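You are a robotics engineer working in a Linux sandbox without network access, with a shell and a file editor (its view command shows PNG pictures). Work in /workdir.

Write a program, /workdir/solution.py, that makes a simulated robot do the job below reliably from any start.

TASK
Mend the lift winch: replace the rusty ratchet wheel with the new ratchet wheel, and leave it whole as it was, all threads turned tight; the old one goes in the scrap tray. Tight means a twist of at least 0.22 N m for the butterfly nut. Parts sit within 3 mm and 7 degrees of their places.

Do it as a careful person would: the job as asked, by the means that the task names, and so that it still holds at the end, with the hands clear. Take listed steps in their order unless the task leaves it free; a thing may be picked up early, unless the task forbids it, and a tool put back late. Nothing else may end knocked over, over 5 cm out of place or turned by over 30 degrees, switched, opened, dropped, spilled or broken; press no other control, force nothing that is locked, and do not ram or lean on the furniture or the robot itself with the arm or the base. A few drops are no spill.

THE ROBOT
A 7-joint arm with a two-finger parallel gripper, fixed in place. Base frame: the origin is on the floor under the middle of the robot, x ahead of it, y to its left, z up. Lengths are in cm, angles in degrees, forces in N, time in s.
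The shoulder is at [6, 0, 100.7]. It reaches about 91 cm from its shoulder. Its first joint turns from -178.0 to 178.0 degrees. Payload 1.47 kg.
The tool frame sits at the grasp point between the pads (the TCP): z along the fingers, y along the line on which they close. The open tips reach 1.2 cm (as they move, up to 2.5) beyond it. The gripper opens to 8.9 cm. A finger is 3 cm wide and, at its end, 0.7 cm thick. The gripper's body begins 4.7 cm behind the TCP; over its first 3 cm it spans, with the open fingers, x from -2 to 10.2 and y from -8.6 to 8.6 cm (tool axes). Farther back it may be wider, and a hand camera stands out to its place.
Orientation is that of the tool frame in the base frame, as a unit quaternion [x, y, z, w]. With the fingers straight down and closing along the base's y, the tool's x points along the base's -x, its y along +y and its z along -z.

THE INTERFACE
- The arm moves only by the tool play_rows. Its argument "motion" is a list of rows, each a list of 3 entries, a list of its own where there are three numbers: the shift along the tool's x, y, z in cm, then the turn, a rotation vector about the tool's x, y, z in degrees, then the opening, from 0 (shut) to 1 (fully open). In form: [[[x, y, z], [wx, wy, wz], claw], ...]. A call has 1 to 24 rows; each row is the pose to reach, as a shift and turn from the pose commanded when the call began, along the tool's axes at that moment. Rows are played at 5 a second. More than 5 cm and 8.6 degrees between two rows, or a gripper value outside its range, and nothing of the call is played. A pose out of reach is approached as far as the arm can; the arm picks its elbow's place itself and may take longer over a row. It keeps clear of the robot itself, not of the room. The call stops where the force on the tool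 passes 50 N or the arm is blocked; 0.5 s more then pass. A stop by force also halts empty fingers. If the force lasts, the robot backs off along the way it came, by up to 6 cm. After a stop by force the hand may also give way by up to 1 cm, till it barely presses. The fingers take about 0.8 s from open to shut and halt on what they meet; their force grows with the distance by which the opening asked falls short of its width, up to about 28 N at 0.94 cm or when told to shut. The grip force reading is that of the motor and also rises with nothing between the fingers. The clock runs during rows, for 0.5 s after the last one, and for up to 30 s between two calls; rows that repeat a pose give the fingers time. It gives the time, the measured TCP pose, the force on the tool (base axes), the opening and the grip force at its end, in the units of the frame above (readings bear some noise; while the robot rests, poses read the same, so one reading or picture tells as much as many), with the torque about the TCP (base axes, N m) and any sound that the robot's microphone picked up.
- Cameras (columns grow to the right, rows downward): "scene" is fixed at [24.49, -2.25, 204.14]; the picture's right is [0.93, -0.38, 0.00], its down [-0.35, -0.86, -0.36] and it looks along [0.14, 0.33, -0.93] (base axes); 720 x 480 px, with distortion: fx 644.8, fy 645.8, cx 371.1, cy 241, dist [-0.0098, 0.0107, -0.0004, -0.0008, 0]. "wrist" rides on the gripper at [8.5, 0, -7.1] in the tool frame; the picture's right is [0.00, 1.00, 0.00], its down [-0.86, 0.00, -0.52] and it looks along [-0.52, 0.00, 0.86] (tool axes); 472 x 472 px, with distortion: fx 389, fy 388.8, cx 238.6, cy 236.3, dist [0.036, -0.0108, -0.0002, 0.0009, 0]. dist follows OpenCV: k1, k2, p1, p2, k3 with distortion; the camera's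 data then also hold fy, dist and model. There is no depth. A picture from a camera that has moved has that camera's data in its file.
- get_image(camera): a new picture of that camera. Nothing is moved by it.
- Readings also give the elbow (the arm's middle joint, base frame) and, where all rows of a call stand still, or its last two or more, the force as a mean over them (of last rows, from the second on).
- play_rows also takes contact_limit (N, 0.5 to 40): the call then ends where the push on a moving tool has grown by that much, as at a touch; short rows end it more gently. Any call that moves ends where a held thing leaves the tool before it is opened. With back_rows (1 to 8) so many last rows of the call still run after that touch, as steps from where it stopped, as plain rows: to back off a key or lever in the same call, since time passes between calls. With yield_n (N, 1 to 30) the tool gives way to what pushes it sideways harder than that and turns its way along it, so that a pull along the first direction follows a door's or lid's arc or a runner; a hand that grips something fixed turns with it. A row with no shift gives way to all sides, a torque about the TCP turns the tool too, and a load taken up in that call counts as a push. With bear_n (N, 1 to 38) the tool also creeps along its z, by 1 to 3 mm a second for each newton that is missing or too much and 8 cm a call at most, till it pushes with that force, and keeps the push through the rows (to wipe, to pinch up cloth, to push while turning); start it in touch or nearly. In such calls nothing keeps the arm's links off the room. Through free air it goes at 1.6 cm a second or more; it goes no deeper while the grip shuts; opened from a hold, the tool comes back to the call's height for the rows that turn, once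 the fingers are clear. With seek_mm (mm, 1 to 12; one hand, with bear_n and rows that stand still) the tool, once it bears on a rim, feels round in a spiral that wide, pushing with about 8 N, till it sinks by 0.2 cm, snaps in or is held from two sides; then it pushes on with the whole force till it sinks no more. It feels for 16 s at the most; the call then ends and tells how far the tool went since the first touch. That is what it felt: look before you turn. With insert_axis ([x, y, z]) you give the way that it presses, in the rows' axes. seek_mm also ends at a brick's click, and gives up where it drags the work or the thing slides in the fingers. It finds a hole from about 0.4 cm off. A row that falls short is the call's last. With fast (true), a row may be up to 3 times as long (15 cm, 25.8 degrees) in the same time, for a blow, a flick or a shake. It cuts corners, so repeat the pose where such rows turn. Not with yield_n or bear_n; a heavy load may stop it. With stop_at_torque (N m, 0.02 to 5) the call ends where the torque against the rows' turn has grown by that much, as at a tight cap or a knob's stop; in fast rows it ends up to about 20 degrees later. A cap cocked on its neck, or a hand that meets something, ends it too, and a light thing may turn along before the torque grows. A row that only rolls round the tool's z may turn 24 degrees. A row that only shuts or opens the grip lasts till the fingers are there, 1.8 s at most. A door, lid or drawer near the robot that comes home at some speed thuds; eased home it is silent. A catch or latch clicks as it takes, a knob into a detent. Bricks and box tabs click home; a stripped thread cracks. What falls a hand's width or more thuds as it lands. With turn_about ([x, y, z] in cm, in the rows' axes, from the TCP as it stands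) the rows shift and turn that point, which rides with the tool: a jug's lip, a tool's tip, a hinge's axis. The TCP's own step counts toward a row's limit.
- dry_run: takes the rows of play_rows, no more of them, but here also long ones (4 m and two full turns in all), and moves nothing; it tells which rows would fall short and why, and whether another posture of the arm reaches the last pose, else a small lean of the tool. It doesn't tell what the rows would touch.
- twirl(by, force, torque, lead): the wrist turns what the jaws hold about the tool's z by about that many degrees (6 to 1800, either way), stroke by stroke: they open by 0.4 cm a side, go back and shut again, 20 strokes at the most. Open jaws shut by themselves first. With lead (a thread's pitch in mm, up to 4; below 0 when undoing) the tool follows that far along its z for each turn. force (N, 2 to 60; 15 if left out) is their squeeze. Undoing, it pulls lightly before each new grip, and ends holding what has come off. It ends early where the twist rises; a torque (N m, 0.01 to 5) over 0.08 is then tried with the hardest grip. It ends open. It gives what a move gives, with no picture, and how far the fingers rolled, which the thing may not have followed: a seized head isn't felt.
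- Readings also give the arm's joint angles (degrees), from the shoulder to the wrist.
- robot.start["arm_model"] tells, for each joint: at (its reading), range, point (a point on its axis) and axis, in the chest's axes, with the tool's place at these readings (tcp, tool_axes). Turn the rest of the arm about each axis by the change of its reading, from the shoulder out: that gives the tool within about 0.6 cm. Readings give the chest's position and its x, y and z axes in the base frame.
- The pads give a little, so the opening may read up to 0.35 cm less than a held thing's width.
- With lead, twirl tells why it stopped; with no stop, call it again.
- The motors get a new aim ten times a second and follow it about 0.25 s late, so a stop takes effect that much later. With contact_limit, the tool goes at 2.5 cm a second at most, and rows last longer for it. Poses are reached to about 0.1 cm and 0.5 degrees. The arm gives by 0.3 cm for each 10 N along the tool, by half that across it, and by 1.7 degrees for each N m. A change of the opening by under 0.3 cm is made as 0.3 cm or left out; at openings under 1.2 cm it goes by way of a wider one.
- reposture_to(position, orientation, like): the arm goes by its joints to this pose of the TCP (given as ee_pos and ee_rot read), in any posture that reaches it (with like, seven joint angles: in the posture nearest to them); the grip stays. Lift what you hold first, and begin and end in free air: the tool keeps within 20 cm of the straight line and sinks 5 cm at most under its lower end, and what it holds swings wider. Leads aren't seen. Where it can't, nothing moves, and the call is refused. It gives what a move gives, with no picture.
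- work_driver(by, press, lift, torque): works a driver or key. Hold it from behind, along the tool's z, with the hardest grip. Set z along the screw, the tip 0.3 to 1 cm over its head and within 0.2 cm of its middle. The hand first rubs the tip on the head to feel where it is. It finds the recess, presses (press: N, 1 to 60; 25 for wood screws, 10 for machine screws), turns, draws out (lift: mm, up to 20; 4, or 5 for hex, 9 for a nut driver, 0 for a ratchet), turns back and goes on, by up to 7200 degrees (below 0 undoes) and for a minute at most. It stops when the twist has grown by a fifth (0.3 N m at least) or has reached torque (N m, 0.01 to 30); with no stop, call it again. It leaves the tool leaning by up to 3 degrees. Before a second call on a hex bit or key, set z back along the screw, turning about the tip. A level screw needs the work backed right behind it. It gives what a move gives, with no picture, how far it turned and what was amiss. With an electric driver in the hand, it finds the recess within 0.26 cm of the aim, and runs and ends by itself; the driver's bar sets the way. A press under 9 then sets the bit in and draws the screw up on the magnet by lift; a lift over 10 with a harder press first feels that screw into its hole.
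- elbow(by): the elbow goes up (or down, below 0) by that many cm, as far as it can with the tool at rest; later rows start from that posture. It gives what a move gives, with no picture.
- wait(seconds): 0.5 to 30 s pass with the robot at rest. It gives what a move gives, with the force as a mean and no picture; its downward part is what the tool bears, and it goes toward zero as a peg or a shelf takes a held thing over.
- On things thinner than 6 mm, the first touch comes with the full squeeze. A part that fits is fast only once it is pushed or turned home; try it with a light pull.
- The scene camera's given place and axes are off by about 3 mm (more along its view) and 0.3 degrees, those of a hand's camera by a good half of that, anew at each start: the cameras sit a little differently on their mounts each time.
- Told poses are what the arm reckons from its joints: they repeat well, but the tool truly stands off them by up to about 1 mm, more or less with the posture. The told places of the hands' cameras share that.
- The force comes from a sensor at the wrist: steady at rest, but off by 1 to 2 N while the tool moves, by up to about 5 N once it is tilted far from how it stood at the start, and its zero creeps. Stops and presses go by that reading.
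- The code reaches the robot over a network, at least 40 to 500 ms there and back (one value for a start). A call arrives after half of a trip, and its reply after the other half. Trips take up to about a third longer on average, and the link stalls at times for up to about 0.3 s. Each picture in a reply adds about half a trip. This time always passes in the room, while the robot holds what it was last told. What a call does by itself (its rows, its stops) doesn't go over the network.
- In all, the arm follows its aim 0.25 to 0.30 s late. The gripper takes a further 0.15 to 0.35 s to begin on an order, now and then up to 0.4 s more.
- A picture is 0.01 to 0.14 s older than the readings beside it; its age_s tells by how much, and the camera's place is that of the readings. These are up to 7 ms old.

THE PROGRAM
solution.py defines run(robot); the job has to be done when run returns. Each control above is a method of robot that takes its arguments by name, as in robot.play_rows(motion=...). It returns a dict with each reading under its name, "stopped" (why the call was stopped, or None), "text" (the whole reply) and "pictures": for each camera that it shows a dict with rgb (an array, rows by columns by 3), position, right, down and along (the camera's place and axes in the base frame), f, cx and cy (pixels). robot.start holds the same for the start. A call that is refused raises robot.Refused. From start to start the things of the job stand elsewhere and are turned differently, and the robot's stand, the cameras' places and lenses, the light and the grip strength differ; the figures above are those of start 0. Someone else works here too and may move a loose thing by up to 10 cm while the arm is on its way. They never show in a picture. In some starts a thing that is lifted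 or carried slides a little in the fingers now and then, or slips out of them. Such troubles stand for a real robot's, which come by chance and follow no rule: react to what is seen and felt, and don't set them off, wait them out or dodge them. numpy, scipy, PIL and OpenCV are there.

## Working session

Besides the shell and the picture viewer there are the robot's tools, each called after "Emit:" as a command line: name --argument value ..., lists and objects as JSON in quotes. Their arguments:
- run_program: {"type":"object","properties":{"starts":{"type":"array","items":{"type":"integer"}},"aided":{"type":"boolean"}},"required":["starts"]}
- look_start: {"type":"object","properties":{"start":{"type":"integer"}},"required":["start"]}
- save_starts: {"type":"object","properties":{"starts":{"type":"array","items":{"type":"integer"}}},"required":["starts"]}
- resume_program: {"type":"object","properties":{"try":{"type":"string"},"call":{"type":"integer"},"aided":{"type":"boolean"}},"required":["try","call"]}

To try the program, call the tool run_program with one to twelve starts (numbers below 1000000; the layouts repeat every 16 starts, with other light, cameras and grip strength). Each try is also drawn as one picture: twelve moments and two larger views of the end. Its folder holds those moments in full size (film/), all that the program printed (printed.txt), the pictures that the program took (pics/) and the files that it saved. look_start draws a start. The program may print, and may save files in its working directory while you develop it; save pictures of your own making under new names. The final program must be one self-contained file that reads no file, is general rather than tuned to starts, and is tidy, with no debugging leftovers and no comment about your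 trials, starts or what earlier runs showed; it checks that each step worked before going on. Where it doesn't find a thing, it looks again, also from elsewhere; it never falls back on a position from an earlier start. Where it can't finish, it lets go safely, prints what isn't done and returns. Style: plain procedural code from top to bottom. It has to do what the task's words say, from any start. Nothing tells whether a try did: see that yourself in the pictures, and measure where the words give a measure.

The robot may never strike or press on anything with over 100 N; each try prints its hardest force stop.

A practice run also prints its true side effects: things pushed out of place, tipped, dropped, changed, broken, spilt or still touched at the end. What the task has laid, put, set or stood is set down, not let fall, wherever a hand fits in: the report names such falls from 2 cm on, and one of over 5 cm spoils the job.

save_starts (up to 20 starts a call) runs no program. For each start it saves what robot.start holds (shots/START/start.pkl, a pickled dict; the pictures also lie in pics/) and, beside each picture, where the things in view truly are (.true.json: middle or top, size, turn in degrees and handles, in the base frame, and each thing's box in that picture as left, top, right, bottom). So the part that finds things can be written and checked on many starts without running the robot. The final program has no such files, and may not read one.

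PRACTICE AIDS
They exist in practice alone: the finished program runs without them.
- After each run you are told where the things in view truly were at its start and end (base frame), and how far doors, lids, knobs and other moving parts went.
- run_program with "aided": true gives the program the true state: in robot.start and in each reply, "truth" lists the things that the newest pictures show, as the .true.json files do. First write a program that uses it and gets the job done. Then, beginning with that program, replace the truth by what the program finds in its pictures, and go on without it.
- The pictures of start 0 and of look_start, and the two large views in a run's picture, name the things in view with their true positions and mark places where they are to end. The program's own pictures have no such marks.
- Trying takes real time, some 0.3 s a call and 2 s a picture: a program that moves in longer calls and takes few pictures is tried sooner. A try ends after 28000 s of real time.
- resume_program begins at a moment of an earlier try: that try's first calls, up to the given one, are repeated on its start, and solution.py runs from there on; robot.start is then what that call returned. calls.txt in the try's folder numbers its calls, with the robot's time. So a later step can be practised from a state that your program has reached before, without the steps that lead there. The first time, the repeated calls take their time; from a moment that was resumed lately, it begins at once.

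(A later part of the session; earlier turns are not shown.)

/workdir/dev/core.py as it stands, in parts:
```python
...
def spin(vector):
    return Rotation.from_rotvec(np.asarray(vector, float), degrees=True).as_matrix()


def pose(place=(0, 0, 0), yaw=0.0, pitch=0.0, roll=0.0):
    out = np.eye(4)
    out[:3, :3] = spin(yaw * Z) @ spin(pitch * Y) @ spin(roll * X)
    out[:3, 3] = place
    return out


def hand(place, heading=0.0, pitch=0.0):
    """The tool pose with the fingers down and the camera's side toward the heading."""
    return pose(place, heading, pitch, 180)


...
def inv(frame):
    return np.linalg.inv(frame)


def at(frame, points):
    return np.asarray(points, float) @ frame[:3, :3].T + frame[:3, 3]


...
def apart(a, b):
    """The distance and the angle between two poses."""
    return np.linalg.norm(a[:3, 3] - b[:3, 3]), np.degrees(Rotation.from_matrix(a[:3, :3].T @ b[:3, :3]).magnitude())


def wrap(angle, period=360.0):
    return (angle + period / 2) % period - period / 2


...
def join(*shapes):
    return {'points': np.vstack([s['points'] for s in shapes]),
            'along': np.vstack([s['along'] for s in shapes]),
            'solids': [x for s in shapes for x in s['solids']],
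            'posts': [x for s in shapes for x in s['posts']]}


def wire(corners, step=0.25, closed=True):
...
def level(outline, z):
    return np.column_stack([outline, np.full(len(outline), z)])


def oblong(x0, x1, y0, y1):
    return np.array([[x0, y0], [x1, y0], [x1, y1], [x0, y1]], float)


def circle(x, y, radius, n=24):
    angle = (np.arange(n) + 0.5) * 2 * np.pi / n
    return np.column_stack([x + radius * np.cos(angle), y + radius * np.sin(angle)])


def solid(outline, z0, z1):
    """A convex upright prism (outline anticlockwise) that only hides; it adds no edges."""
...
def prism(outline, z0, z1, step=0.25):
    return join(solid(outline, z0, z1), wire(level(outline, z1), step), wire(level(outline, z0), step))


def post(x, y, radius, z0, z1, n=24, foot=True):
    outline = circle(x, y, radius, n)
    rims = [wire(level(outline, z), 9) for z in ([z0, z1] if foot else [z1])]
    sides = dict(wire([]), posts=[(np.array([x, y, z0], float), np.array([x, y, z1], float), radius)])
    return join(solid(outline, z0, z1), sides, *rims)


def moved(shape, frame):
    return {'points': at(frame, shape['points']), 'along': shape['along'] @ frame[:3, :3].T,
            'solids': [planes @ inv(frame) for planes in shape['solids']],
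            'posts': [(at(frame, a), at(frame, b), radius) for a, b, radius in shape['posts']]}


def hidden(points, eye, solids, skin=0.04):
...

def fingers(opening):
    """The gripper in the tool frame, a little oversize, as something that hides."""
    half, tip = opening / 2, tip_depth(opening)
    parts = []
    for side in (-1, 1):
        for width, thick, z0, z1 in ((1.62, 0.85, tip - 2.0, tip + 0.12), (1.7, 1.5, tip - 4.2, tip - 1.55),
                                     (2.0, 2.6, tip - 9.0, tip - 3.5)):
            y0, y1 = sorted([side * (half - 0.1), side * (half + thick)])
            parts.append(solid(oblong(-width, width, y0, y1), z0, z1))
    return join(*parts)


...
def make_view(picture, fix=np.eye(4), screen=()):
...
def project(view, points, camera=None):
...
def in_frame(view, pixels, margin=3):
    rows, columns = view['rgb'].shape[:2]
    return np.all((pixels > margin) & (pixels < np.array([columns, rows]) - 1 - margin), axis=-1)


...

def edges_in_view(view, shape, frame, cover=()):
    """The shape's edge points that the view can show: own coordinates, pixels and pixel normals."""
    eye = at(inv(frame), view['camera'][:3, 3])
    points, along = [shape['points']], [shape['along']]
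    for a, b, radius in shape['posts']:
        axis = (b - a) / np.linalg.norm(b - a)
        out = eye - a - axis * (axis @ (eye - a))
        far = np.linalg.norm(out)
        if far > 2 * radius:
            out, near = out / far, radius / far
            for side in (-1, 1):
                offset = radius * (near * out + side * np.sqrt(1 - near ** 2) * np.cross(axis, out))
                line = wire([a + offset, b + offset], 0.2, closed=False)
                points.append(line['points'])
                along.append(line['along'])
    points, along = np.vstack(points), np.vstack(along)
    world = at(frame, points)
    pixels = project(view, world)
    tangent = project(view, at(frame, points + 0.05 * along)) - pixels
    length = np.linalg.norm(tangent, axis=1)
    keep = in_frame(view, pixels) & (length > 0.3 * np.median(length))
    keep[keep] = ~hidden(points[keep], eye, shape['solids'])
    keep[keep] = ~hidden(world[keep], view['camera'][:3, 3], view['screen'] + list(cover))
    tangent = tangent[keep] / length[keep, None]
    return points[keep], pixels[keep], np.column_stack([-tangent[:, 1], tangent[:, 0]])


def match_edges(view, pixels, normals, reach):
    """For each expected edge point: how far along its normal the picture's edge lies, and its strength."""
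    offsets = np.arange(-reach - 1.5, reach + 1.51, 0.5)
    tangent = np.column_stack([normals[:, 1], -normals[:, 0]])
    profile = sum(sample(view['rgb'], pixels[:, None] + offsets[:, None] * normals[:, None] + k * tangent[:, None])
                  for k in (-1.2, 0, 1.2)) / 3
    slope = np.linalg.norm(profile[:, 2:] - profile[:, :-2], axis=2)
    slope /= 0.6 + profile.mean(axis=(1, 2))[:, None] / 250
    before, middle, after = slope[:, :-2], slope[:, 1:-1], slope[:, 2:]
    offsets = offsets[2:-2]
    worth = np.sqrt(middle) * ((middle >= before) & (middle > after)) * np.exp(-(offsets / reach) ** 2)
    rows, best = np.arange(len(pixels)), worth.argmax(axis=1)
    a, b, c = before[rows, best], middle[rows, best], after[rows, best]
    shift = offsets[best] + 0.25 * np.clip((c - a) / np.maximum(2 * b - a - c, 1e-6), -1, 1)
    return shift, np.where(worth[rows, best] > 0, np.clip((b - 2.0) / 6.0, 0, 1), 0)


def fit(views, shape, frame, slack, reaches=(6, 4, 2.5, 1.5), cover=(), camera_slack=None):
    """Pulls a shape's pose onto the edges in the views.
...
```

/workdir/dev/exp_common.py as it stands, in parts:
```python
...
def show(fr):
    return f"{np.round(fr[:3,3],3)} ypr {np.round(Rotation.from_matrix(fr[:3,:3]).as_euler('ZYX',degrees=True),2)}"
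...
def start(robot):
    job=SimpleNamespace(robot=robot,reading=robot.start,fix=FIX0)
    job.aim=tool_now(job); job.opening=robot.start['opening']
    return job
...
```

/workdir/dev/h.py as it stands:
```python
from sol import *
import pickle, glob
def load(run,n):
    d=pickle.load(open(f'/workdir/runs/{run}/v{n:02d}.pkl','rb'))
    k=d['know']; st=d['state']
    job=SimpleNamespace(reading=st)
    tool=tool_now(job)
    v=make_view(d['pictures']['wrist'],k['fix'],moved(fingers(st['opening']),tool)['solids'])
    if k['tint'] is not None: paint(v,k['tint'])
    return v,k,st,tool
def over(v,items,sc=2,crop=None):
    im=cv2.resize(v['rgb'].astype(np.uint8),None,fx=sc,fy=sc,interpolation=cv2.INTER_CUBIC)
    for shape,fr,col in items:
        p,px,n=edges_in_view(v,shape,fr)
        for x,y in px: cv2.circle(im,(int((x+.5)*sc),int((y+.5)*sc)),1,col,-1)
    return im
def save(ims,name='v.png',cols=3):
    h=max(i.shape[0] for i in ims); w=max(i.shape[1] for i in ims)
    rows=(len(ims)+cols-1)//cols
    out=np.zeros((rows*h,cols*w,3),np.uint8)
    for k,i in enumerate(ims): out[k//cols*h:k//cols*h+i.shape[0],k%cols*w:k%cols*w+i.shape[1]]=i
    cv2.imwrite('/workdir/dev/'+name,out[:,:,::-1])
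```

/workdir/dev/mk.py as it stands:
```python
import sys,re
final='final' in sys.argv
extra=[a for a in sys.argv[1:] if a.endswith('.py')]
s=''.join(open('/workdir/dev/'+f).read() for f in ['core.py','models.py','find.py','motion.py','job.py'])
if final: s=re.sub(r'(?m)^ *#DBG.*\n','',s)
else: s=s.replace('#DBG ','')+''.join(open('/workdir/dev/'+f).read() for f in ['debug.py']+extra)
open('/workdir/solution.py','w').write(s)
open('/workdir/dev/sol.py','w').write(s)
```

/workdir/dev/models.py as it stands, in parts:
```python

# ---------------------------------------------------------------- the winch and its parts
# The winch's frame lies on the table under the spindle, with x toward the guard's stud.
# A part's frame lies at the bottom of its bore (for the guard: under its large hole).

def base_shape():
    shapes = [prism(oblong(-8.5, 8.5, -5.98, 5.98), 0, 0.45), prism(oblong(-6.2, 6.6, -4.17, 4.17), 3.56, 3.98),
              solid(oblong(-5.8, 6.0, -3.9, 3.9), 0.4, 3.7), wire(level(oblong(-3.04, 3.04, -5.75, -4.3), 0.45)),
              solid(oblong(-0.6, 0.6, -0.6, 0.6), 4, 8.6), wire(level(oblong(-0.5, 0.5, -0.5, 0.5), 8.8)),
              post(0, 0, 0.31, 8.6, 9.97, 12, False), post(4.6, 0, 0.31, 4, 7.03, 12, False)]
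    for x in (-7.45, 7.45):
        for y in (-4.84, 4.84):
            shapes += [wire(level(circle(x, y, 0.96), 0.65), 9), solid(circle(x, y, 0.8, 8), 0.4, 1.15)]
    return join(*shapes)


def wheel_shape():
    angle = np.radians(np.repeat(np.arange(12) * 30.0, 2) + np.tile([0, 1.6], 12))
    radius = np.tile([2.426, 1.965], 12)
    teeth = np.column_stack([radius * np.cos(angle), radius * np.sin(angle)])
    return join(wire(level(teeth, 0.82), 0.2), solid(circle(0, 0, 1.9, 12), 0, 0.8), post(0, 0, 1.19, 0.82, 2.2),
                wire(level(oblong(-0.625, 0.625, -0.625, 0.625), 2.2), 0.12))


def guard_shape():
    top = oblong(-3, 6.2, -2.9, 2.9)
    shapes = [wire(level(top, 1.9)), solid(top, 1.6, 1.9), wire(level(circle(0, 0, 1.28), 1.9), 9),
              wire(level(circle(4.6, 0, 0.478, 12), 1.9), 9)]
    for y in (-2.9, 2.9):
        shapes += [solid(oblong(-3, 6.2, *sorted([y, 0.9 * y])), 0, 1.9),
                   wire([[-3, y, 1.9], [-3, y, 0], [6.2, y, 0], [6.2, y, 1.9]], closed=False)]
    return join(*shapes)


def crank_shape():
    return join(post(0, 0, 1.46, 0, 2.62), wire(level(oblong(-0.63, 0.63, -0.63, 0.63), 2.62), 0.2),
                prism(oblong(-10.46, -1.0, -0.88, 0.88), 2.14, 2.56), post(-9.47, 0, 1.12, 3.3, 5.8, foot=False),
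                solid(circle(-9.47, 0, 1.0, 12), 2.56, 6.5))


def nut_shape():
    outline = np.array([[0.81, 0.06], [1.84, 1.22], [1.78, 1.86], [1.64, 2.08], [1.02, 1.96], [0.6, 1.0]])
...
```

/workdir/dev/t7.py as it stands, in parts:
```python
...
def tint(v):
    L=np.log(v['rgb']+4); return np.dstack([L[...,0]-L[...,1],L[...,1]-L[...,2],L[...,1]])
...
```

View /workdir/dev/v.png

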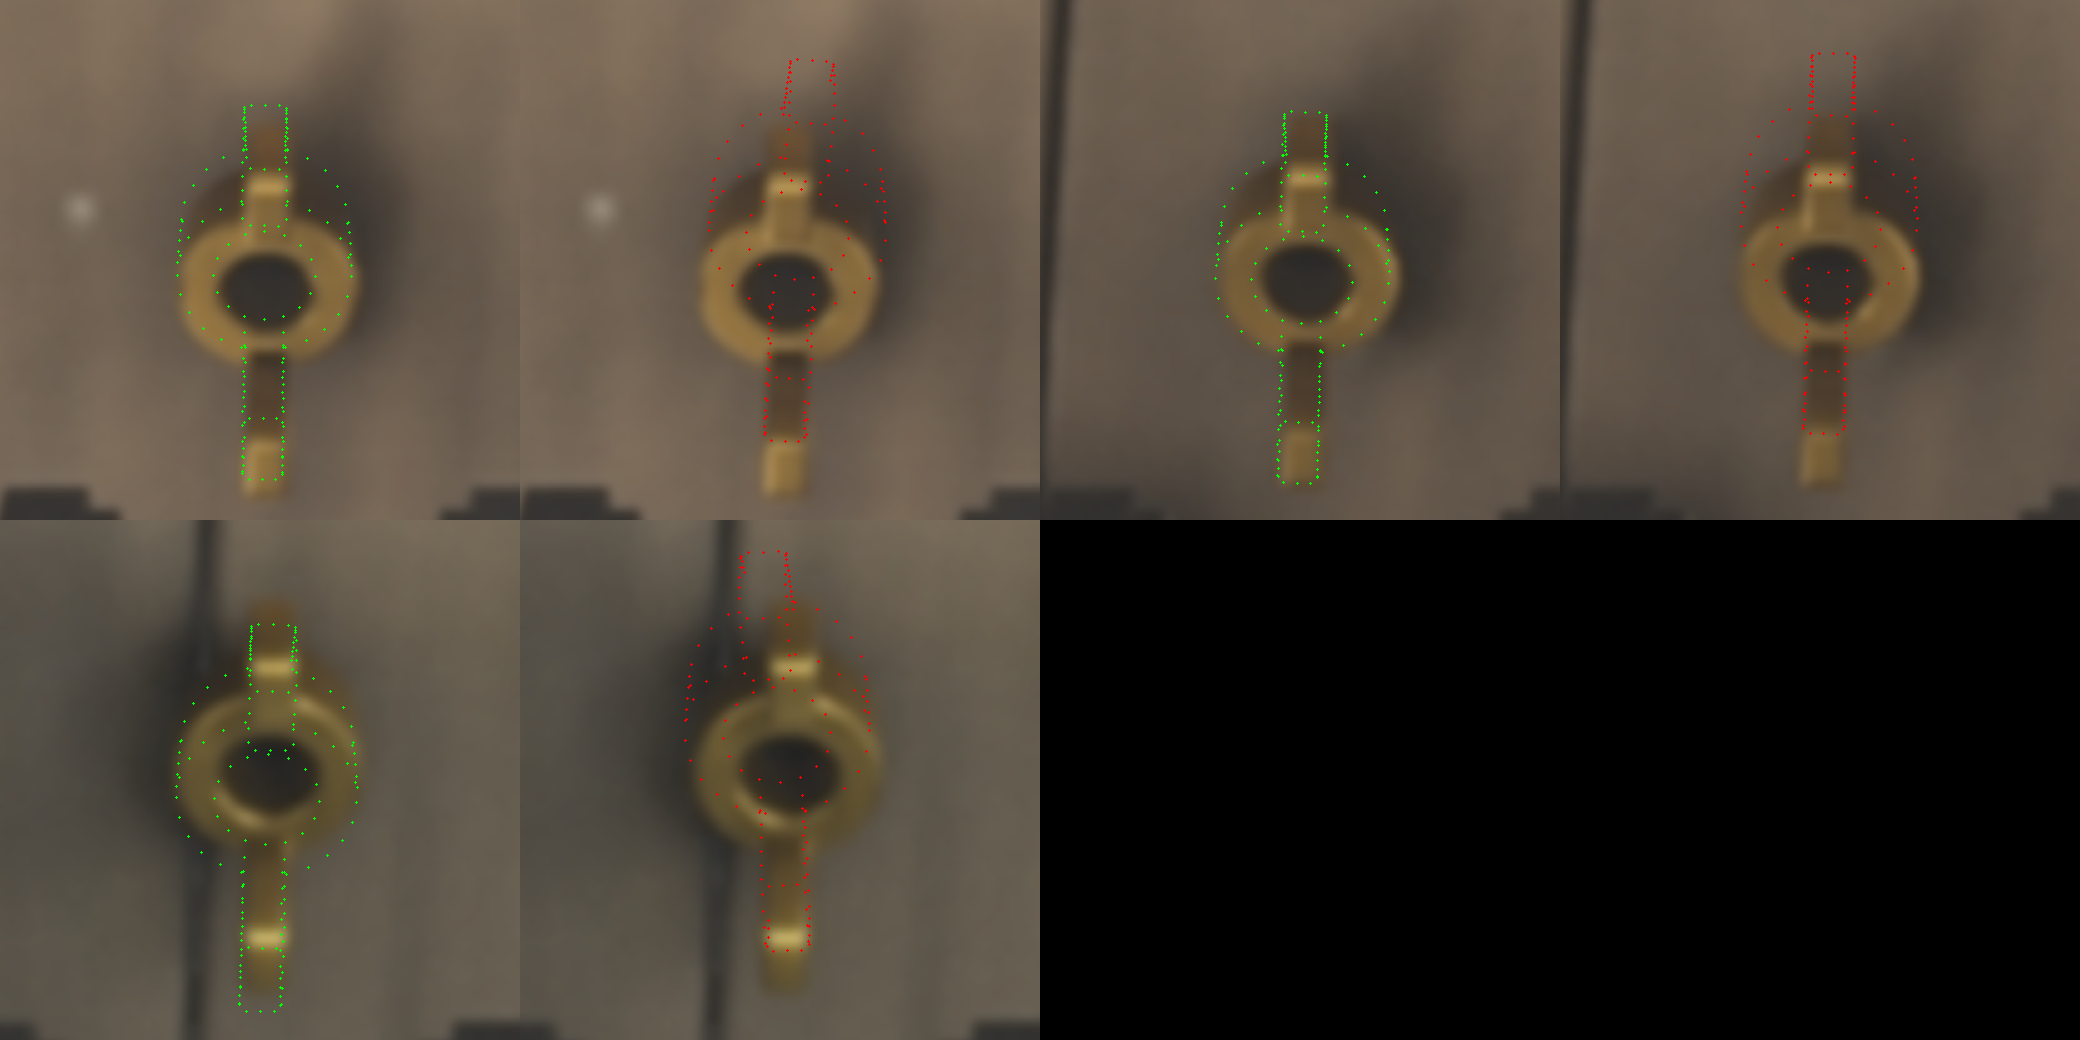

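```bash
cd /workdir && sed -e 's/ F=\[[^]]*\] T=\[[^]]*\]//' runs/012_start3/plays.txt | cut -c1-150 | sed -n '1,48p'; for s in 1 2 7 12 13; do echo $s; grep -o 'j=\[[^]]*\]' runs/012_start$s/plays.txt | awk 'NR<3 || NR%25==0' | tr '\n' ' '; echo; done
```

```text
1 {} t=0.9 p=[31.13,39.59,112.36] yaw=180.0 op=8.88 j=[56,-1,1,92,0,89,-122] err=[-0.02 -0.04 -0.07] load=None []
17 {} t=7.3 p=[37.07,41.14,112.42] yaw=44.8 op=8.88 j=[54,9,-2,80,0,91,8] err=[0.02 0.02 0.01] load=None []
17 {} t=13.6 p=[37.32,40.04,103.3] yaw=-179.9 op=8.88 j=[45,6,7,99,-1,75,-128] err=[-0.03  0.06  0.01] load=None []
6 {} t=15.7 p=[37.35,39.9,92.3] yaw=135.0 op=8.88 j=[52,10,0,113,0,58,-83] err=[ 0.   -0.08  0.01] load=None []
12 {} t=19.1 p=[37.37,39.94,92.33] yaw=44.8 op=8.88 j=[56,10,-5,113,1,58,6] err=[ 0.02 -0.04  0.04] load=None []
12 {} t=22.4 p=[37.34,39.94,92.35] yaw=-44.9 op=8.88 j=[66,10,-15,113,3,58,95] err=[-0.01 -0.04  0.06] load=None []
6 {} t=24.6 p=[37.35,39.99,103.26] yaw=-89.8 op=8.88 j=[67,6,-16,100,2,75,140] err=[ 0.    0.01 -0.03] load=None []
7 {} t=27.9 p=[37.64,40.22,88.13] yaw=-44.9 op=1.28 j=[62,14,-11,115,4,52,94] err=[ 0.04 -0.02 -0.01] load=None []
23 {'contact_limit': 3.5} t=31.4 p=[37.61,40.26,86.45] yaw=-44.9 op=1.28 j=[62,15,-11,116,4,49,94] err=[0. 0. 0.] load=None ["stopped in row 14: the f
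1 {} t=32.2 p=[37.56,40.23,87.92] yaw=-44.9 op=1.28 j=[62,14,-11,115,4,51,94] err=[-0.05 -0.   -0.03] load=None []
1 {} t=35.8 p=[37.59,40.26,89.03] yaw=-44.9 op=1.28 j=[62,13,-11,114,3,53,94] err=[-0.    0.03  0.  ] load=None []
3 {} t=37.1 p=[37.6,40.27,88.23] yaw=-44.9 op=1.28 j=[62,14,-11,115,3,52,94] err=[ 0.    0.03 -0.02] load=None []
3 {} t=38.4 p=[37.59,40.26,88.24] yaw=-44.9 op=1.28 j=[62,14,-11,115,3,52,94] err=[-0.01  0.01 -0.  ] load=None ['mean force: [0.06, 0.2, 0.09]']
1 {} t=39.3 p=[37.57,40.22,89.0] yaw=-44.9 op=1.28 j=[62,13,-11,114,3,53,94] err=[-0.03 -0.03 -0.03] load=None []
3 {} t=40.6 p=[37.62,40.29,88.23] yaw=-44.9 op=1.28 j=[62,14,-11,115,3,52,94] err=[0.02 0.05 0.05] load=None []
4 {} t=43.1 p=[37.58,40.24,86.56] yaw=-45.0 op=0.4 j=[62,15,-11,116,4,50,94] err=[-0.02  0.   -0.02] load=None []
6 {} t=45.0 p=[37.56,40.27,86.56] yaw=-8.7 op=0.4 j=[57,15,-6,116,2,49,59] err=[-0.04  0.03 -0.02] load=None []
7 {} t=47.1 p=[37.38,40.38,86.6] yaw=142.2 op=0.4 j=[42,15,11,116,-4,50,-88] err=[-0.22  0.14  0.02] load=None []
14 {} t=51.6 p=[37.6,40.2,86.64] yaw=-38.2 op=0.4 j=[56,15,-5,116,2,49,89] err=[ 0.   -0.04 -0.  ] load=None []
8 {} t=53.9 p=[37.34,40.4,86.7] yaw=142.2 op=0.4 j=[38,15,16,116,-5,50,-86] err=[-0.26  0.16  0.06] load=None []
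14 {} t=59.1 p=[37.57,40.24,86.74] yaw=-38.2 op=0.4 j=[53,15,-1,116,0,50,90] err=[-0.03  0.    0.03] load=None []
8 {} t=61.4 p=[37.35,40.36,86.81] yaw=142.1 op=0.4 j=[34,15,19,116,-6,50,-86] err=[-0.25  0.12  0.1 ] load=None []
14 {} t=66.1 p=[37.56,40.22,86.77] yaw=-38.0 op=0.4 j=[50,14,2,116,0,50,90] err=[-0.04 -0.02  0.  ] load=None []
8 {} t=68.4 p=[37.38,40.36,86.82] yaw=142.2 op=0.4 j=[32,16,21,116,-7,50,-85] err=[-0.22  0.12  0.05] load=None []
14 {} t=73.0 p=[37.55,40.24,86.82] yaw=-37.9 op=0.4 j=[49,14,4,116,-2,50,91] err=[-0.05  0.   -0.01] load=None []
8 {} t=75.3 p=[37.39,40.35,86.88] yaw=142.1 op=0.4 j=[31,15,23,116,-8,50,-85] err=[-0.21  0.11  0.05] load=None []
14 {} t=80.2 p=[37.55,40.22,86.91] yaw=-38.1 op=0.4 j=[47,14,5,116,-2,50,91] err=[-0.05 -0.02  0.02] load=None []
8 {} t=82.5 p=[37.41,40.35,86.96] yaw=142.3 op=0.4 j=[29,16,24,116,-8,50,-84] err=[-0.19  0.11  0.07] load=None []
14 {} t=87.6 p=[37.57,40.23,86.97] yaw=-38.2 op=0.4 j=[46,14,6,116,-2,50,92] err=[-0.03 -0.01  0.01] load=None []
8 {} t=89.9 p=[37.38,40.38,87.02] yaw=142.1 op=0.4 j=[25,16,29,116,-10,51,-83] err=[-0.22  0.14  0.06] load=None []
14 {} t=94.7 p=[37.58,40.2,87.02] yaw=-38.1 op=0.4 j=[43,15,9,116,-3,50,92] err=[-0.02 -0.04  0.  ] load=None []
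8 {} t=97.0 p=[37.37,40.38,87.08] yaw=142.4 op=0.4 j=[25,16,29,116,-10,51,-83] err=[-0.23  0.14  0.06] load=None []
14 {} t=102.3 p=[37.57,40.21,87.05] yaw=-38.2 op=0.4 j=[43,14,10,116,-3,50,92] err=[-0.03 -0.03 -0.03] load=None []
8 {} t=104.7 p=[37.37,40.37,87.08] yaw=142.3 op=0.4 j=[21,17,33,116,-11,51,-82] err=[-0.23  0.13 -0.  ] load=None []
14 {} t=110.0 p=[37.55,40.23,87.09] yaw=-38.2 op=0.4 j=[40,14,12,116,-4,50,93] err=[-0.05 -0.01 -0.05] load=None []
8 {} t=112.3 p=[37.38,40.38,87.13] yaw=142.2 op=0.4 j=[19,17,35,115,-12,51,-81] err=[-0.22  0.14 -0.01] load=None []
14 {} t=116.9 p=[37.56,40.23,87.19] yaw=-38.2 op=0.4 j=[38,14,14,116,-5,50,93] err=[-0.04 -0.01 -0.02] load=None []
8 {} t=119.2 p=[37.37,40.37,87.24] yaw=142.1 op=0.4 j=[17,18,37,115,-13,51,-81] err=[-0.23  0.13  0.03] load=None []
7 {'contact_limit': 4} t=120.5 p=[37.38,40.37,87.24] yaw=142.3 op=0.4 j=[17,18,37,115,-13,52,-81] err=[0. 0. 0.] load=None ["stopped in row 3: the for
14 {} t=125.3 p=[37.79,40.06,87.23] yaw=-38.5 op=0.4 j=[37,15,15,116,-5,50,94] err=[ 0.19 -0.18 -0.04] load=None []
8 {} t=127.6 p=[37.21,40.53,87.34] yaw=142.0 op=0.4 j=[16,18,39,115,-14,51,-80] err=[-0.39  0.29  0.07] load=None []
7 {'contact_limit': 4} t=129.8 p=[37.83,40.06,88.13] yaw=141.2 op=0.4 j=[16,17,38,115,-13,52,-80] err=[ 0.23 -0.18 -0.04] load=None []
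2 {} t=131.0 p=[37.78,40.09,90.99] yaw=141.2 op=0.4 j=[15,14,39,113,-11,57,-82] err=[ 0.18 -0.15 -0.04] load=crank's nut []
15 {} t=134.8 p=[52.89,37.59,84.8] yaw=141.2 op=0.4 j=[14,36,30,92,-21,57,-90] err=[ 0.09 -0.18  0.08] load=crank's nut []
2 {} t=136.2 p=[52.91,37.62,80.79] yaw=141.2 op=0.4 j=[15,39,29,94,-23,53,-88] err=[ 0.11 -0.15  0.07] load=crank's nut []
13 {'contact_limit': 3.5} t=139.5 p=[52.94,37.61,77.73] yaw=141.2 op=0.4 j=[16,42,28,94,-25,49,-87] err=[0. 0. 0.] load=crank's nut ["stopped in row 1
1 {} t=140.8 p=[52.94,37.6,77.73] yaw=141.2 op=2.0 j=[16,42,28,94,-25,49,-87] err=[ 0.13 -0.16 -0.  ] load=None ['mean force: [0.11, 0.03, 0.33]']
3 {} t=142.3 p=[52.86,37.62,88.1] yaw=141.2 op=2.0 j=[14,33,32,91,-20,61,-90] err=[ 0.05 -0.14  0.07] load=None []
1
j=[72,-41,-37,117,-24,97,-140] j=[65,25,-34,62,14,97,-10] j=[76,29,-41,103,23,56,75] j=[59,49,7,65,-4,66,-66] 
2
j=[80,-15,1,114,0,80,-99] j=[52,-4,-5,103,0,81,2] j=[32,6,15,128,-2,46,91] j=[5,10,48,128,-10,46,-77] j=[0,12,42,129,-11,43,98] j=[-16,13,58,128,-14,47,101] j=[-25,31,75,127,-39,51,-30] j=[-29,31,81,125,-38,56,-30] j=[-13,53,62,98,-52,62,-65] j=[-6,12,47,129,-13,43,-80] j=[18,10,23,129,-6,42,-64] j=[17,4,30,127,-3,49,-86] j=[28,6,19,128,-2,46,-88] 
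7
j=[71,1,1,92,0,88,-108] j=[54,35,-15,44,9,102,-2] j=[69,35,-29,89,19,60,79] j=[38,34,15,89,-10,58,-80] j=[52,35,-13,91,9,55,84] j=[43,60,27,61,-26,64,-63] j=[16,52,13,72,-12,58,-44] j=[37,37,11,90,-8,54,6] j=[45,32,-4,90,3,57,84] j=[24,36,22,90,-16,56,-81] j=[55,43,18,80,-26,66,-55] j=[53,62,21,52,-20,69,-66] j=[58,33,-14,90,9,59,85] j=[61,29,-20,84,10,68,87] 
12
j=[76,-11,0,104,0,87,-103] j=[55,39,-13,37,8,105,2] j=[68,47,-28,70,22,68,79] j=[47,46,11,69,-8,66,-77] j=[59,46,-20,73,16,63,82] j=[36,47,20,74,-16,62,-77] 
13
j=[79,-2,1,87,0,95,-100] j=[53,34,-17,37,10,110,-3] j=[72,36,-33,89,22,61,77] j=[43,33,8,90,-5,58,-82] j=[55,35,-17,91,12,56,82] j=[7,31,25,112,-19,42,-88] j=[53,34,-9,92,6,54,118] j=[36,32,13,93,-8,55,6] j=[7,31,25,112,-19,41,-89] j=[21,37,27,91,-19,57,-78] j=[26,36,20,92,-14,55,-58] j=[26,34,26,89,-17,61,-79] j=[54,32,-10,90,6,58,68] 
```

```bash
cd /workdir/dev && mkdir -p old && cp core.py models.py find.py motion.py job.py old/ && mv e?.py exp_common.py lib.py t[1-4].py t[67].py tools.py old/ ; cat t8.py; python3 - <<'E'
s=open('core.py').read()
a=s.index('def edges_in_view'); b=s.index('def match_edges')
s=s[:a]+'''def edges_in_view(view, shape, frame, cover=()):
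    """The shape's edge points that the view can show: own coordinates, pixels and pixel normals."""
    points, along = visible_edges(shape, at(inv(frame), view['camera'][:3, 3]))
    world = at(frame, points)
    pixels = project(view, world)
    tangent = project(view, at(frame, points + 0.05 * along)) - pixels
    keep = in_frame(view, pixels) & ~hidden(world, view['camera'][:3, 3], view['screen'] + list(cover))
    return points[keep], pixels[keep], unit(tangent[keep] @ [[0, 1], [-1, 0]])


'''+s[b:]
s=s.replace('''def fingers(opening):''','''def visible_edges(shape, eye):
    """The shape's edge points that show from an eye, and their directions."""
    lines = [shape]
    for a, b, radius in shape['posts']:
        axis = unit(b - a)
        out = eye - a - axis * (axis @ (eye - a))
        near = radius / max(np.linalg.norm(out), 1e-9)
        for side in (-1, 1) if near < 0.5 else ():
            offset = radius * (near * unit(out) + side * np.sqrt(1 - near ** 2) * np.cross(axis, unit(out)))
            lines.append(wire([a + offset, b + offset], 0.2, closed=False))
    points, along = (np.vstack([line[key] for line in lines]) for key in ('points', 'along'))
    keep = (np.abs(np.sum(along * unit(eye - points), axis=1)) < 0.96) & ~hidden(points, eye, shape['solids'])
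    return points[keep], along[keep]


def fingers(opening):''')
s=s.replace('''def wrap(angle''','''def unit(vectors):
    return vectors / np.maximum(np.linalg.norm(vectors, axis=-1, keepdims=True), 1e-9)


def wrap(angle''')
open('core.py','w').write(s)

open('models.py','w').write('''

# ---------------------------------------------------------------- the winch and its parts
# The winch's frame lies on the table under the spindle, with x toward the guard's stud.
# A part's frame lies at the bottom of its bore (for the guard: under its large hole).

DIRECTIONS = np.array([spin(137.5 * k * Z) @ [np.sqrt(1 - z * z), 0, z] for k, z in enumerate(np.linspace(-0.99, 0.99, 80))])


def base_shape():
    shapes = [prism(oblong(-8.5, 8.5, -5.98, 5.98), 0, 0.45), prism(oblong(-6.2, 6.6, -4.17, 4.17), 3.56, 3.98),
              solid(oblong(-5.8, 6.0, -3.9, 3.9), 0.4, 3.7), wire(level(oblong(-3.04, 3.04, -5.75, -4.3), 0.45)),
              solid(oblong(-0.6, 0.6, -0.6, 0.6), 4, 8.6), wire(level(oblong(-0.5, 0.5, -0.5, 0.5), 8.8)),
              post(0, 0, 0.31, 8.6, 9.97, 12, False), post(4.6, 0, 0.31, 4, 7.03, 12, False)]
    for x in (-7.45, 7.45):
        for y in (-4.84, 4.84):
            shapes += [wire(level(circle(x, y, 0.96), 0.65), 9), solid(circle(x, y, 0.8, 8), 0.4, 1.15)]
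    return join(*shapes)


def wheel_shape():
    angle = np.radians(np.repeat(np.arange(12) * 30.0, 2) + np.tile([0, 1.6], 12))
    teeth = np.tile([2.426, 1.965], 12)[:, None] * np.column_stack([np.cos(angle), np.sin(angle)])
    shapes = [solid(np.array([[0, 0], teeth[k - 1], teeth[k]]), 0, 0.82) for k in range(0, 24, 2)]
    shapes += [wire(level(teeth, z), 0.25) for z in (0, 0.82)]
    shapes += [wire(level(oblong(-0.625, 0.625, -0.625, 0.625), z), 0.1) for z in (0, 2.2)]
    return join(solid(teeth[1::2], 0, 0.82), post(0, 0, 1.19, 0.82, 2.2), *shapes)


def guard_shape():
    top = oblong(-3, 6.2, -2.9, 2.9)
    shapes = [wire(level(top, 1.9)), solid(top, 1.6, 1.9)]
    shapes += [wire(level(hole, z), 9) for hole in (circle(0, 0, 1.28), circle(4.6, 0, 0.478, 12)) for z in (1.6, 1.9)]
    for y in (-2.9, 2.9):
        shapes += [solid(oblong(-3, 6.2, *sorted([y, 0.9 * y])), 0, 1.9),
                   wire([[-3, y, 1.9], [-3, y, 0], [6.2, y, 0], [6.2, y, 1.9]], closed=False)]
    return join(*shapes)


def crank_shape():
    bore = [wire(level(oblong(-0.63, 0.63, -0.63, 0.63), z), 0.2) for z in (0, 2.62)]
    return join(post(0, 0, 1.46, 0, 2.62), prism(oblong(-10.46, -1.0, -0.88, 0.88), 2.14, 2.56), *bore,
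                post(-9.47, 0, 1.12, 3.3, 5.8, foot=False), solid(circle(-9.47, 0, 1.0, 12), 2.56, 6.5))


def nut_shape():
    outline = np.array([[0.81, 0.06], [1.84, 1.22], [1.78, 1.86], [1.64, 2.08], [1.02, 1.96], [0.6, 1.0]])
    ribs = [wire([[x, z, -0.19], [x, z, 0.19]], 0.12, closed=False) for x, z in outline[[1, 3, 4]]]
    wing = moved(join(prism(outline, -0.19, 0.19, 0.15), *ribs), pose(roll=90))
    bore = [wire(level(circle(0, 0, 0.49, 16), z), 9) for z in (0, 1.07)]
    return join(wing, moved(wing, pose(yaw=180)), post(0, 0, 0.83, 0, 1.07), *bore)


def tray_shape():
    rims = [wire(level(oblong(-x, x, -y, y), 2.8)) for x, y in ((6.48, 4.99), (6.25, 4.76))]
    walls = [moved(solid(oblong(*wall), 0, 2.8), pose(yaw=yaw)) for yaw in (0, 180)
             for wall in ((6.25, 6.48, -4.99, 4.99), (-6.48, 6.48, 4.76, 4.99))]
    return join(solid(oblong(-6.3, 6.3, -4.8, 4.8), 0, 0.4), *rims, *walls)


def sights(shape, middle, gap):
    """What a shape shows toward each of the DIRECTIONS: 48 edge points, the same a little farther
    along their edges, and 24 points that lie a gap outside its outline."""
    out = []
    for direction in DIRECTIONS:
        eye = middle + 30 * direction
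        points, along = visible_edges(shape, eye)
        across = gap * unit(np.cross(along, direction))
        beside = np.vstack([points + across, points - across])
        beside = beside[~hidden(2 * beside - eye, eye, shape['solids'], -0.5 * gap)]
        out.append(np.vstack([some[np.linspace(0, len(some) - 1, n).astype(int)]
                              for some, n in ((points, 48), (points + 0.1 * along, 48), (beside, 24))]))
    return np.array(out)


def thing(name, shape, spots, period, tip=0.0, **facts):
    """spots: (colour, points that show it); period: the turn after which it looks the same; tip: its pitch
    when it stands on the table. A part also has its seat on the winch and the height over it at which it
    enters, its grips (tool poses) and its width in them, and pinches (middle, closing direction, width)
    by which it can be taken when it lies askew."""
    spots = [(colour, np.asarray(points, float)) for colour, points in spots]
    body = np.vstack([shape['points'], *(points for _, points in spots)])
    middle = spots[0][1].mean(axis=0)
    size = np.linalg.norm(body - body.mean(axis=0), axis=1).max()
    facts = dict(frame=None, mounted=False, threaded=False, round=False, width=0.0) | facts
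    return SimpleNamespace(name=name, shape=shape, spots=spots, period=period, body=body, middle=middle, size=size,
                           upright=pose(pitch=tip), sights=sights(shape, middle, 0.25 + 0.05 * size), **facts)


def resting(thing, frame):
    """The pose, turned like the frame, in which a thing lies on the level z = 0 with its middle over the origin."""
    return pose(-np.append(at(frame, thing.middle)[:2], at(frame, thing.body)[:, 2].min())) @ frame


def make_wheel(name, colour):
    body = np.vstack([level(circle(0, 0, 1.6, 12), 0.6), level(circle(0, 0, 0.95, 6), 1.8)])
    grips = [pose(yaw=heading) @ pose([0, 0, 1.0 + 1.5 * np.sin(np.radians(lean))], pitch=-lean) @ hand([0, 0, 2.51])
             for lean in (0, 12, 24) for heading in range(0, 360, 15)]
    pinches = [([0, 0, z], spin(angle * Z) @ X, width) for z, width in ((0.41, 4.8), (1.7, 2.38)) for angle in range(0, 180, 15)]
    return thing(name, wheel_shape(), [(colour, body)], 90, seat=pose([0, 0, 4]), entry=4.8, grips=grips, width=2.33,
                 pinches=pinches + [([0, 0, 1.1], Z, 2.2)], round=True)


def make_guard():
    top = [[x, y, 1.75] for x in (-2.5, -1, 1, 2.5, 4, 5.7) for y in (-2.4, -1.6, 1.6, 2.4)]
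    pinches = [([x, 0, 0.95], Y, 5.81) for x in (1.6, -1, 4.2)] + [([1.6, y, 0.95], Z, 1.9) for y in (-2, 2)]
    return thing('ratchet guard', guard_shape(), [('yellow', top)], 360, seat=pose([0, 0, 4]), entry=1.5,
                 grips=[hand([1.6, 0, 2.45]), hand([1.6, 0, 2.45], 180)], width=5.81, pinches=pinches)


def make_crank():
    handle = [[-9.47 + x, y, z] for x, y in circle(0, 0, 0.7, 4) for z in (3.5, 5, 6.4)]
    steel = np.vstack([level(circle(0, 0, 1.1, 6), 1.8), [[x, 0, 2.35] for x in range(-7, -1)]])
    pinches = [([-9.47, 0, 4.9], X, 2.24), ([-4.3, 0, 2.35], Y, 1.8), ([-4.3, 0, 2.35], Z, 0.42), ([0, 0, 1.2], X, 2.92)]
    return thing('crank', crank_shape(), [('red', handle), ('dark', steel)], 360, tip=-12.8, seat=pose([0, 0, 6.2]), entry=2.6,
                 grips=[hand([-3.9, 0, 3.72]), hand([-3.9, 0, 3.72], 180)], width=1.8, pinches=pinches)


def make_nut(name, seat):
    body = np.vstack([level(circle(0, 0, 0.65, 6), 0.9), [[x, 0, abs(x) + 0.15] for x in (-1.6, -1.3, -1, 1, 1.3, 1.6)]])
    pinches = [([0, 0, 1.45], X, 3.66), ([0, 0, 1.04], Z, 2.08), ([0, 0, 0.53], Y, 1.66)]
    return thing(name, nut_shape(), [('yellow', body)], 180, seat=pose(seat), entry=1.15,
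                 grips=[hand([0, 0, 3.7]), hand([0, 0, 3.7], 180)], width=0.41, pinches=pinches, threaded=True)


def make_tray():
    floor = [[x, y, 0.3] for x in (-5.8, -3, 3, 5.8) for y in (-4.3, 0, 4.3)]
    rim = [[x, y, 2.6] for x in (-6, 0, 6) for y in (-4.7, 4.7)]
    return thing('scrap tray', tray_shape(), [('red', floor + rim)], 180,
                 grips=[hand([0, 0, 9], heading) for heading in range(0, 360, 30)])


def make_winch(parts):
    """The whole winch, with the given parts on their seats."""
    guard = [[x, y, 5.9] for x in (-2, 0, 2, 4, 5.7) for y in (-2.3, 2.3)]
    plate = [[x, y, 0.45] for x in (-5.5, -4, 4, 5.5) for y in (-5.3, 5.3)] + \\
            [[x, y, 0.45] for x in (-7.8, 7.8) for y in (-3, -1.5, 1.5, 3)] + \\
            [[x, y, 4] for x in (-5.3, -2, 2, 5) for y in (-3.6, 3.6)]
    handle = [[-9.47, 0, z] for z in (10, 11, 12)]
    shape = join(base_shape(), *(moved(part.shape, part.seat) for part in parts))
    return thing('winch', shape, [('yellow', guard), ('blue', plate), ('red', handle)], 360)
''')

open('find.py','w').write('''

# ---------------------------------------------------------------- finding things in pictures

def tints(view):
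    """How red, how yellow and how bright each pixel is."""
    light = np.log(cv2.GaussianBlur(view['rgb'], (0, 0), 0.7) + 4)
    return np.dstack([light[..., 0] - light[..., 1], light[..., 1] - light[..., 2], light[..., 1]])


def paint(view, table_tint):
    """Sorts the pixels into colours, judged against the table's tint."""
    red, yellow, bright = np.moveaxis(tints(view) - table_tint, -1, 0)
    warm = red + yellow
    masks = {'table': (np.abs(warm) < 0.12) & (np.abs(red - yellow) < 0.12) & (bright < 0.45),
             'yellow': (yellow > 0.17) & (red < 0.3), 'red': (red > 0.33) & (yellow < 0.1),
             'rust': (red > 0.12) & (red < 0.36) & (np.abs(yellow - 0.09) < 0.13),
             'blue': warm < -0.27, 'grey': (warm < -0.12) & (warm > -0.45) & (bright > -0.7),
             'dark': (warm < -0.14) & (warm > -0.55), 'paper': (bright > 0.4) & (warm < 0),
             'shade': (warm < 0) & (warm > -0.27) & (bright < -0.1)}
    view['colours'] = {name: np.pad(mask[1:-1, 1:-1], 1).astype(np.float32) for name, mask in masks.items()}


def indices(view, pixels):
    return tuple(np.clip(np.round(pixels[..., k]), 0, view['rgb'].shape[1 - k] - 1).astype(int) for k in (1, 0))


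def shows(view, colour, points):
    """For each point, whether the picture has that colour there."""
    return view['colours'][colour][indices(view, project(view, points))]


def clues(view, thing, known):
    """Layers that speak for a thing: two for the direction of edges, one where its outline can't end, and
    one for each of its colours. What the known things (shape, pose, colour) explain counts less."""
    lines, alike = np.zeros((2, *view['rgb'].shape[:2]), np.float32)
    for shape, frame, colour in known:
        lines[indices(view, edges_in_view(view, shape, frame)[1])] = 1
        if colour == thing.spots[0][0]:
            cv2.fillConvexPoly(alike, cv2.convexHull(project(view, at(frame, shape['points'])).astype(np.int32)), 1)
    down, right = np.gradient(view['rgb'] / (0.6 + view['rgb'].mean(axis=2, keepdims=True) / 250), axis=(0, 1))
    grain = np.dstack([(down ** 2 - right ** 2).sum(axis=2), -2 * (down * right).sum(axis=2)])
    strength = np.clip((np.linalg.norm(grain, axis=2) ** 0.5 - 2) / 6, 0, 1) * (1 - 0.7 * cv2.dilate(lines, np.ones((5, 5))))
    colours = [view['colours'][colour] for colour, _ in thing.spots]
    alike = cv2.dilate(alike, np.ones((5, 5)))
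    return np.dstack([unit(grain) * strength[..., None], np.max(colours, axis=0) * (1 - alike),
                      *(mask * (1 - 0.25 * alike) for mask in colours)]).astype(np.float32)


def likeness(view, layers, thing, frames):
    """For each of many poses: how well the thing's edges and how well its colours agree with the clues."""
    turns, places = frames[:, :3, :3], frames[:, None, :3, 3]
    eyes = ((view['camera'][:3, 3] - places) @ turns)[:, 0] - thing.middle
    spots = np.vstack([points for _, points in thing.spots])
    cloud = np.hstack([thing.sights[(eyes @ DIRECTIONS.T).argmax(axis=1)], np.tile(spots, (len(frames), 1, 1))])
    pixels = project(view, cloud @ turns.transpose(0, 2, 1) + places)
    seen = layers[indices(view, pixels)] * in_frame(view, pixels)[..., None]
    x, y = np.moveaxis(unit(pixels[:, 48:96] - pixels[:, :48]), -1, 0)
    own = np.repeat(3 + np.arange(len(thing.spots)), [len(points) for _, points in thing.spots])
    return ((seen[:, :48, 0] * (x * x - y * y) + seen[:, :48, 1] * 2 * x * y).mean(axis=1),
            seen[:, 120 + np.arange(len(spots)), own].mean(axis=1) - 0.6 * seen[:, 96:120, 2].mean(axis=1))


def shaken(thing, frames, steps):
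    """The poses, each shifted and turned about the thing's centre by its step."""
    out, centre = frames.copy(), thing.body.mean(axis=0)
    out[:, :3, :3] = Rotation.from_rotvec(steps[:, 3:]).as_matrix() @ frames[:, :3, :3]
    out[:, :3, 3] += steps[:, :3] + (frames - out)[:, :3, :3] @ centre
    return out


def search(views, thing, guesses, slack, known=()):
    """Improves many guessed poses at once, from coarse to fine. Gives the best one and its merit (0 to 1)."""
    if not len(guesses):
        return None, 0.0
    random = np.random.default_rng(0)
    sharp = [clues(view, thing, known) for view in views]
    scale = (np.array(slack) > 0) / np.repeat([1, 0.6 * thing.size], 3)
    frames, spread = guesses, 0.2 + 0.1 * thing.size
    for chains in (240, 120, 60, 30):
        layers = []
        for view, image in zip(views, sharp):
            blur = 0.4 * spread * view['focal'][0] / np.median(np.linalg.norm(frames[:, :3, 3] - view['camera'][:3, 3], axis=1))
            layers.append(cv2.GaussianBlur(image, (0, 0), blur))
            layers[-1][..., :2] *= 1 + blur / 4

        def score(poses):
            return np.concatenate([sum(sum(likeness(view, image, thing, some)) for view, image in zip(views, layers))
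                                   for some in np.array_split(poses, 1 + len(poses) // 1000)])

        frames = frames[np.argsort(-score(frames))[:chains]]
        for _ in range(max(np.count_nonzero(slack) - 1, 2)):
            steps = random.normal(0, spread, (len(frames), 16, 6)) * scale * np.linspace(0, 1, 16)[:, None]
            trials = shaken(thing, np.repeat(frames, 16, axis=0), steps.reshape(-1, 6))
            frames = trials[16 * np.arange(len(frames)) + score(trials).reshape(-1, 16).argmax(axis=1)]
        spread *= 0.6
    distinct = []
    for frame in frames[np.argsort(-score(frames))]:
        if all(apart(frame, other)[0] > 0.3 or apart(frame, other)[1] > 10 for other in distinct):
            distinct.append(frame)
    best = max((refine(views, thing, frame, slack, known) for frame in distinct[:5]), key=merit_of)
    twins = [refine(views, thing, best[0] @ pose(yaw=turn), slack, known) for turn in (30, 60) if thing.round]
    return max([best] + twins, key=merit_of)


def merit_of(found):
    return found[1]


def refine(views, thing, guess, slack, known=()):
    """A thing's pose near a guess, with a merit that counts both its edges and its colours."""
    views = [view for view in views if in_frame(view, project(view, at(guess, thing.middle)))]
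    if not views:
        return guess, 0.0
    cover = [planes for shape, frame, _ in known for planes in moved(shape, frame)['solids']]
    frame, edges = fit(views, thing.shape, guess, slack, (5, 3.5, 2.5, 1.5), cover)
    colour = np.mean([likeness(view, clues(view, thing, known), thing, frame[None])[1] for view in views])
    return frame, float(np.sqrt(edges * max(colour, 0)))


def lattice(xs, ys, zs):
    return np.stack(np.meshgrid(xs, ys, zs, indexing='ij'), axis=-1).reshape(-1, 3).astype(float)


def scattered(thing, places, turns, count):
    """Random poses that have the thing's middle at one of the places, and one of the turns plus any yaw."""
    if not len(places):
        return []
    random = np.random.default_rng(0)
    frames = np.tile(np.eye(4), (count, 1, 1))
    frames[:, :3, :3] = spin(np.outer(random.uniform(0, 360, count), Z)) @ random.choice(turns, count)
    frames[:, :3, 3] = random.choice(places, count) - frames[:, :3, :3] @ thing.middle
    return frames


def search_upright(views, thing, places, slack, known=()):
    """Searches for a thing that stands upright on one of the places."""
    places = places + at(resting(thing, thing.upright), thing.middle)
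    places = places[np.any([shows(view, thing.spots[0][0], places) > 0 for view in views], axis=0)]
    return search(views, thing, scattered(thing, places, [thing.upright[:3, :3]], 8000), slack, known)


def spot_winch(view, winch, heights):
    """The winch's pose in a view, on a table at one of the heights, with its merit."""
    paint(view, np.median(tints(view).reshape(-1, 3), axis=0))
    return search_upright([view], winch, lattice(range(-90, 90), range(-90, 90), heights), [2, 2, 3, 0, 0, 8])
''')
E
python3 mk.py; cat > t8.py <<'E'
from h import *
import json,time,sys
def truth(s):
    T=json.load(open(f'../shots/{s}/pics/000_scene.true.json'))['things']
    n=max([t for t in T if t['name']=='butterfly nut'],key=lambda t:t['centre'][2])
    g=[t for t in T if t['name']=='ratchet guard'][0]
    return pose(n['centre'][:2]+[74],g['yaw'])
t=time.time()
parts=[make_guard(),make_crank(),make_nut('a',[4.6,0,5.9]),make_nut('b',[0,0,8.8])]; W=make_winch(parts); print('build',time.time()-t)
for s in range(16):
    d=pickle.load(open(f'../shots/{s}/start.pkl','rb')); v=make_view(d['pictures']['scene']); z=d['ee_pos'][2]
    t=time.time(); fr,m=spot_winch(v,W,np.arange(z-56,z-14,2))
    print(s,show(inv(truth(s))@fr) if fr is not None else None,round(m,2),round(time.time()-t,1))
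E
python3 t8.py
```

```text
from t5 import *
import time
exec(open('models.py').read()); exec(open('find.py').read())
parts=[make_guard(),make_crank(),make_nut('a',[0,0,8.8]),make_nut('b',[4.6,0,5.9])]
winch=make_winch(parts)
for s in range(16):
    d=pickle.load(open(f'../shots/{s}/start.pkl','rb')); W,w,T=truth(s)
    tool=pose(d['ee_pos']); tool[:3,:3]=Rotation.from_quat(d['ee_rot']).as_matrix()
    out=[]
    for cam in ('scene','wrist'):
        v=make_view(d['pictures'][cam],screen=moved(fingers(8.88),tool)['solids']); t=time.time()
        paint(v, np.median(tints(v).reshape(-1, 3), axis=0))
        span = np.arange(-90, 90, 1.0)
        places = np.stack(np.meshgrid(span, span, np.arange(55,96,2.)), axis=-1).reshape(-1, 3)
        f,m=spot_winch(v,winch,np.arange(55,96,2.))
        out.append(f'{cam} none' if f is None else f'{cam} {f[:3,3]-W[:3,3]} {wrap(yaw_of(f)-yaw_of(W)):.1f} m={m:.2f} c={colour_match(v,winch,f)[0]:.2f} t={time.time()-t:.1f}')
    print(s,' | '.join(out))

import glob
for f in sorted(glob.glob('../runs/004_start0/w*.pkl')):
    v=getview(f); t=time.time(); W=truth(0)[0]
    fr,m=spot_winch(v,winch,np.arange(66,83,2.)); print(f[-7:],None if fr is None else (fr[:3,3]-W[:3,3],round(wrap(yaw_of(fr)-yaw_of(W)),1),round(m,2),colour_match(v,winch,fr)),v['camera'][2,3]-74,time.time()-t)
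build 1.519563913345337
0 [-0.35  0.03 -0.92] ypr [0.3 0.  0. ] 0.82 1.0
1 [-1.32  0.9  -1.38] ypr [0.5 0.  0. ] 0.62 1.0
2 [-0.55  0.29 -1.5 ] ypr [0. 0. 0.] 0.57 1.0
3 [-0.86  0.22 -0.5 ] ypr [-0.3  0.   0. ] 0.7 1.0
4 [ 0.45  0.16 -1.2 ] ypr [0.2 0.  0. ] 0.81 1.0
5 [-0.23  0.4  -0.57] ypr [0.3 0.  0. ] 0.76 1.0
6 [-0.53  0.26 -0.55] ypr [0.1 0.  0. ] 0.74 1.0
7 [-0.23 -0.43 -0.36] ypr [0.1 0.  0. ] 0.78 1.0
8 [ 0.07  0.3  -0.55] ypr [0.1 0.  0. ] 0.64 1.0
9 [-0.08  0.18 -0.23] ypr [-0.  0.  0.] 0.79 1.1
10 [0.12 0.18 0.12] ypr [0. 0. 0.] 0.74 1.0
11 [ 0.07 -0.1  -0.19] ypr [-0.1  0.   0. ] 0.77 1.0
12 [ 0.52  0.82 -0.34] ypr [-0.2  0.   0. ] 0.75 1.0
13 [ 0.3   0.57 -0.6 ] ypr [0. 0. 0.] 0.8 1.0
14 [-0.45  0.07 -0.23] ypr [0.5 0.  0. ] 0.79 1.0
15 [ 0.3   0.88 -1.4 ] ypr [-0.3  0.   0. ] 0.77 1.0
```

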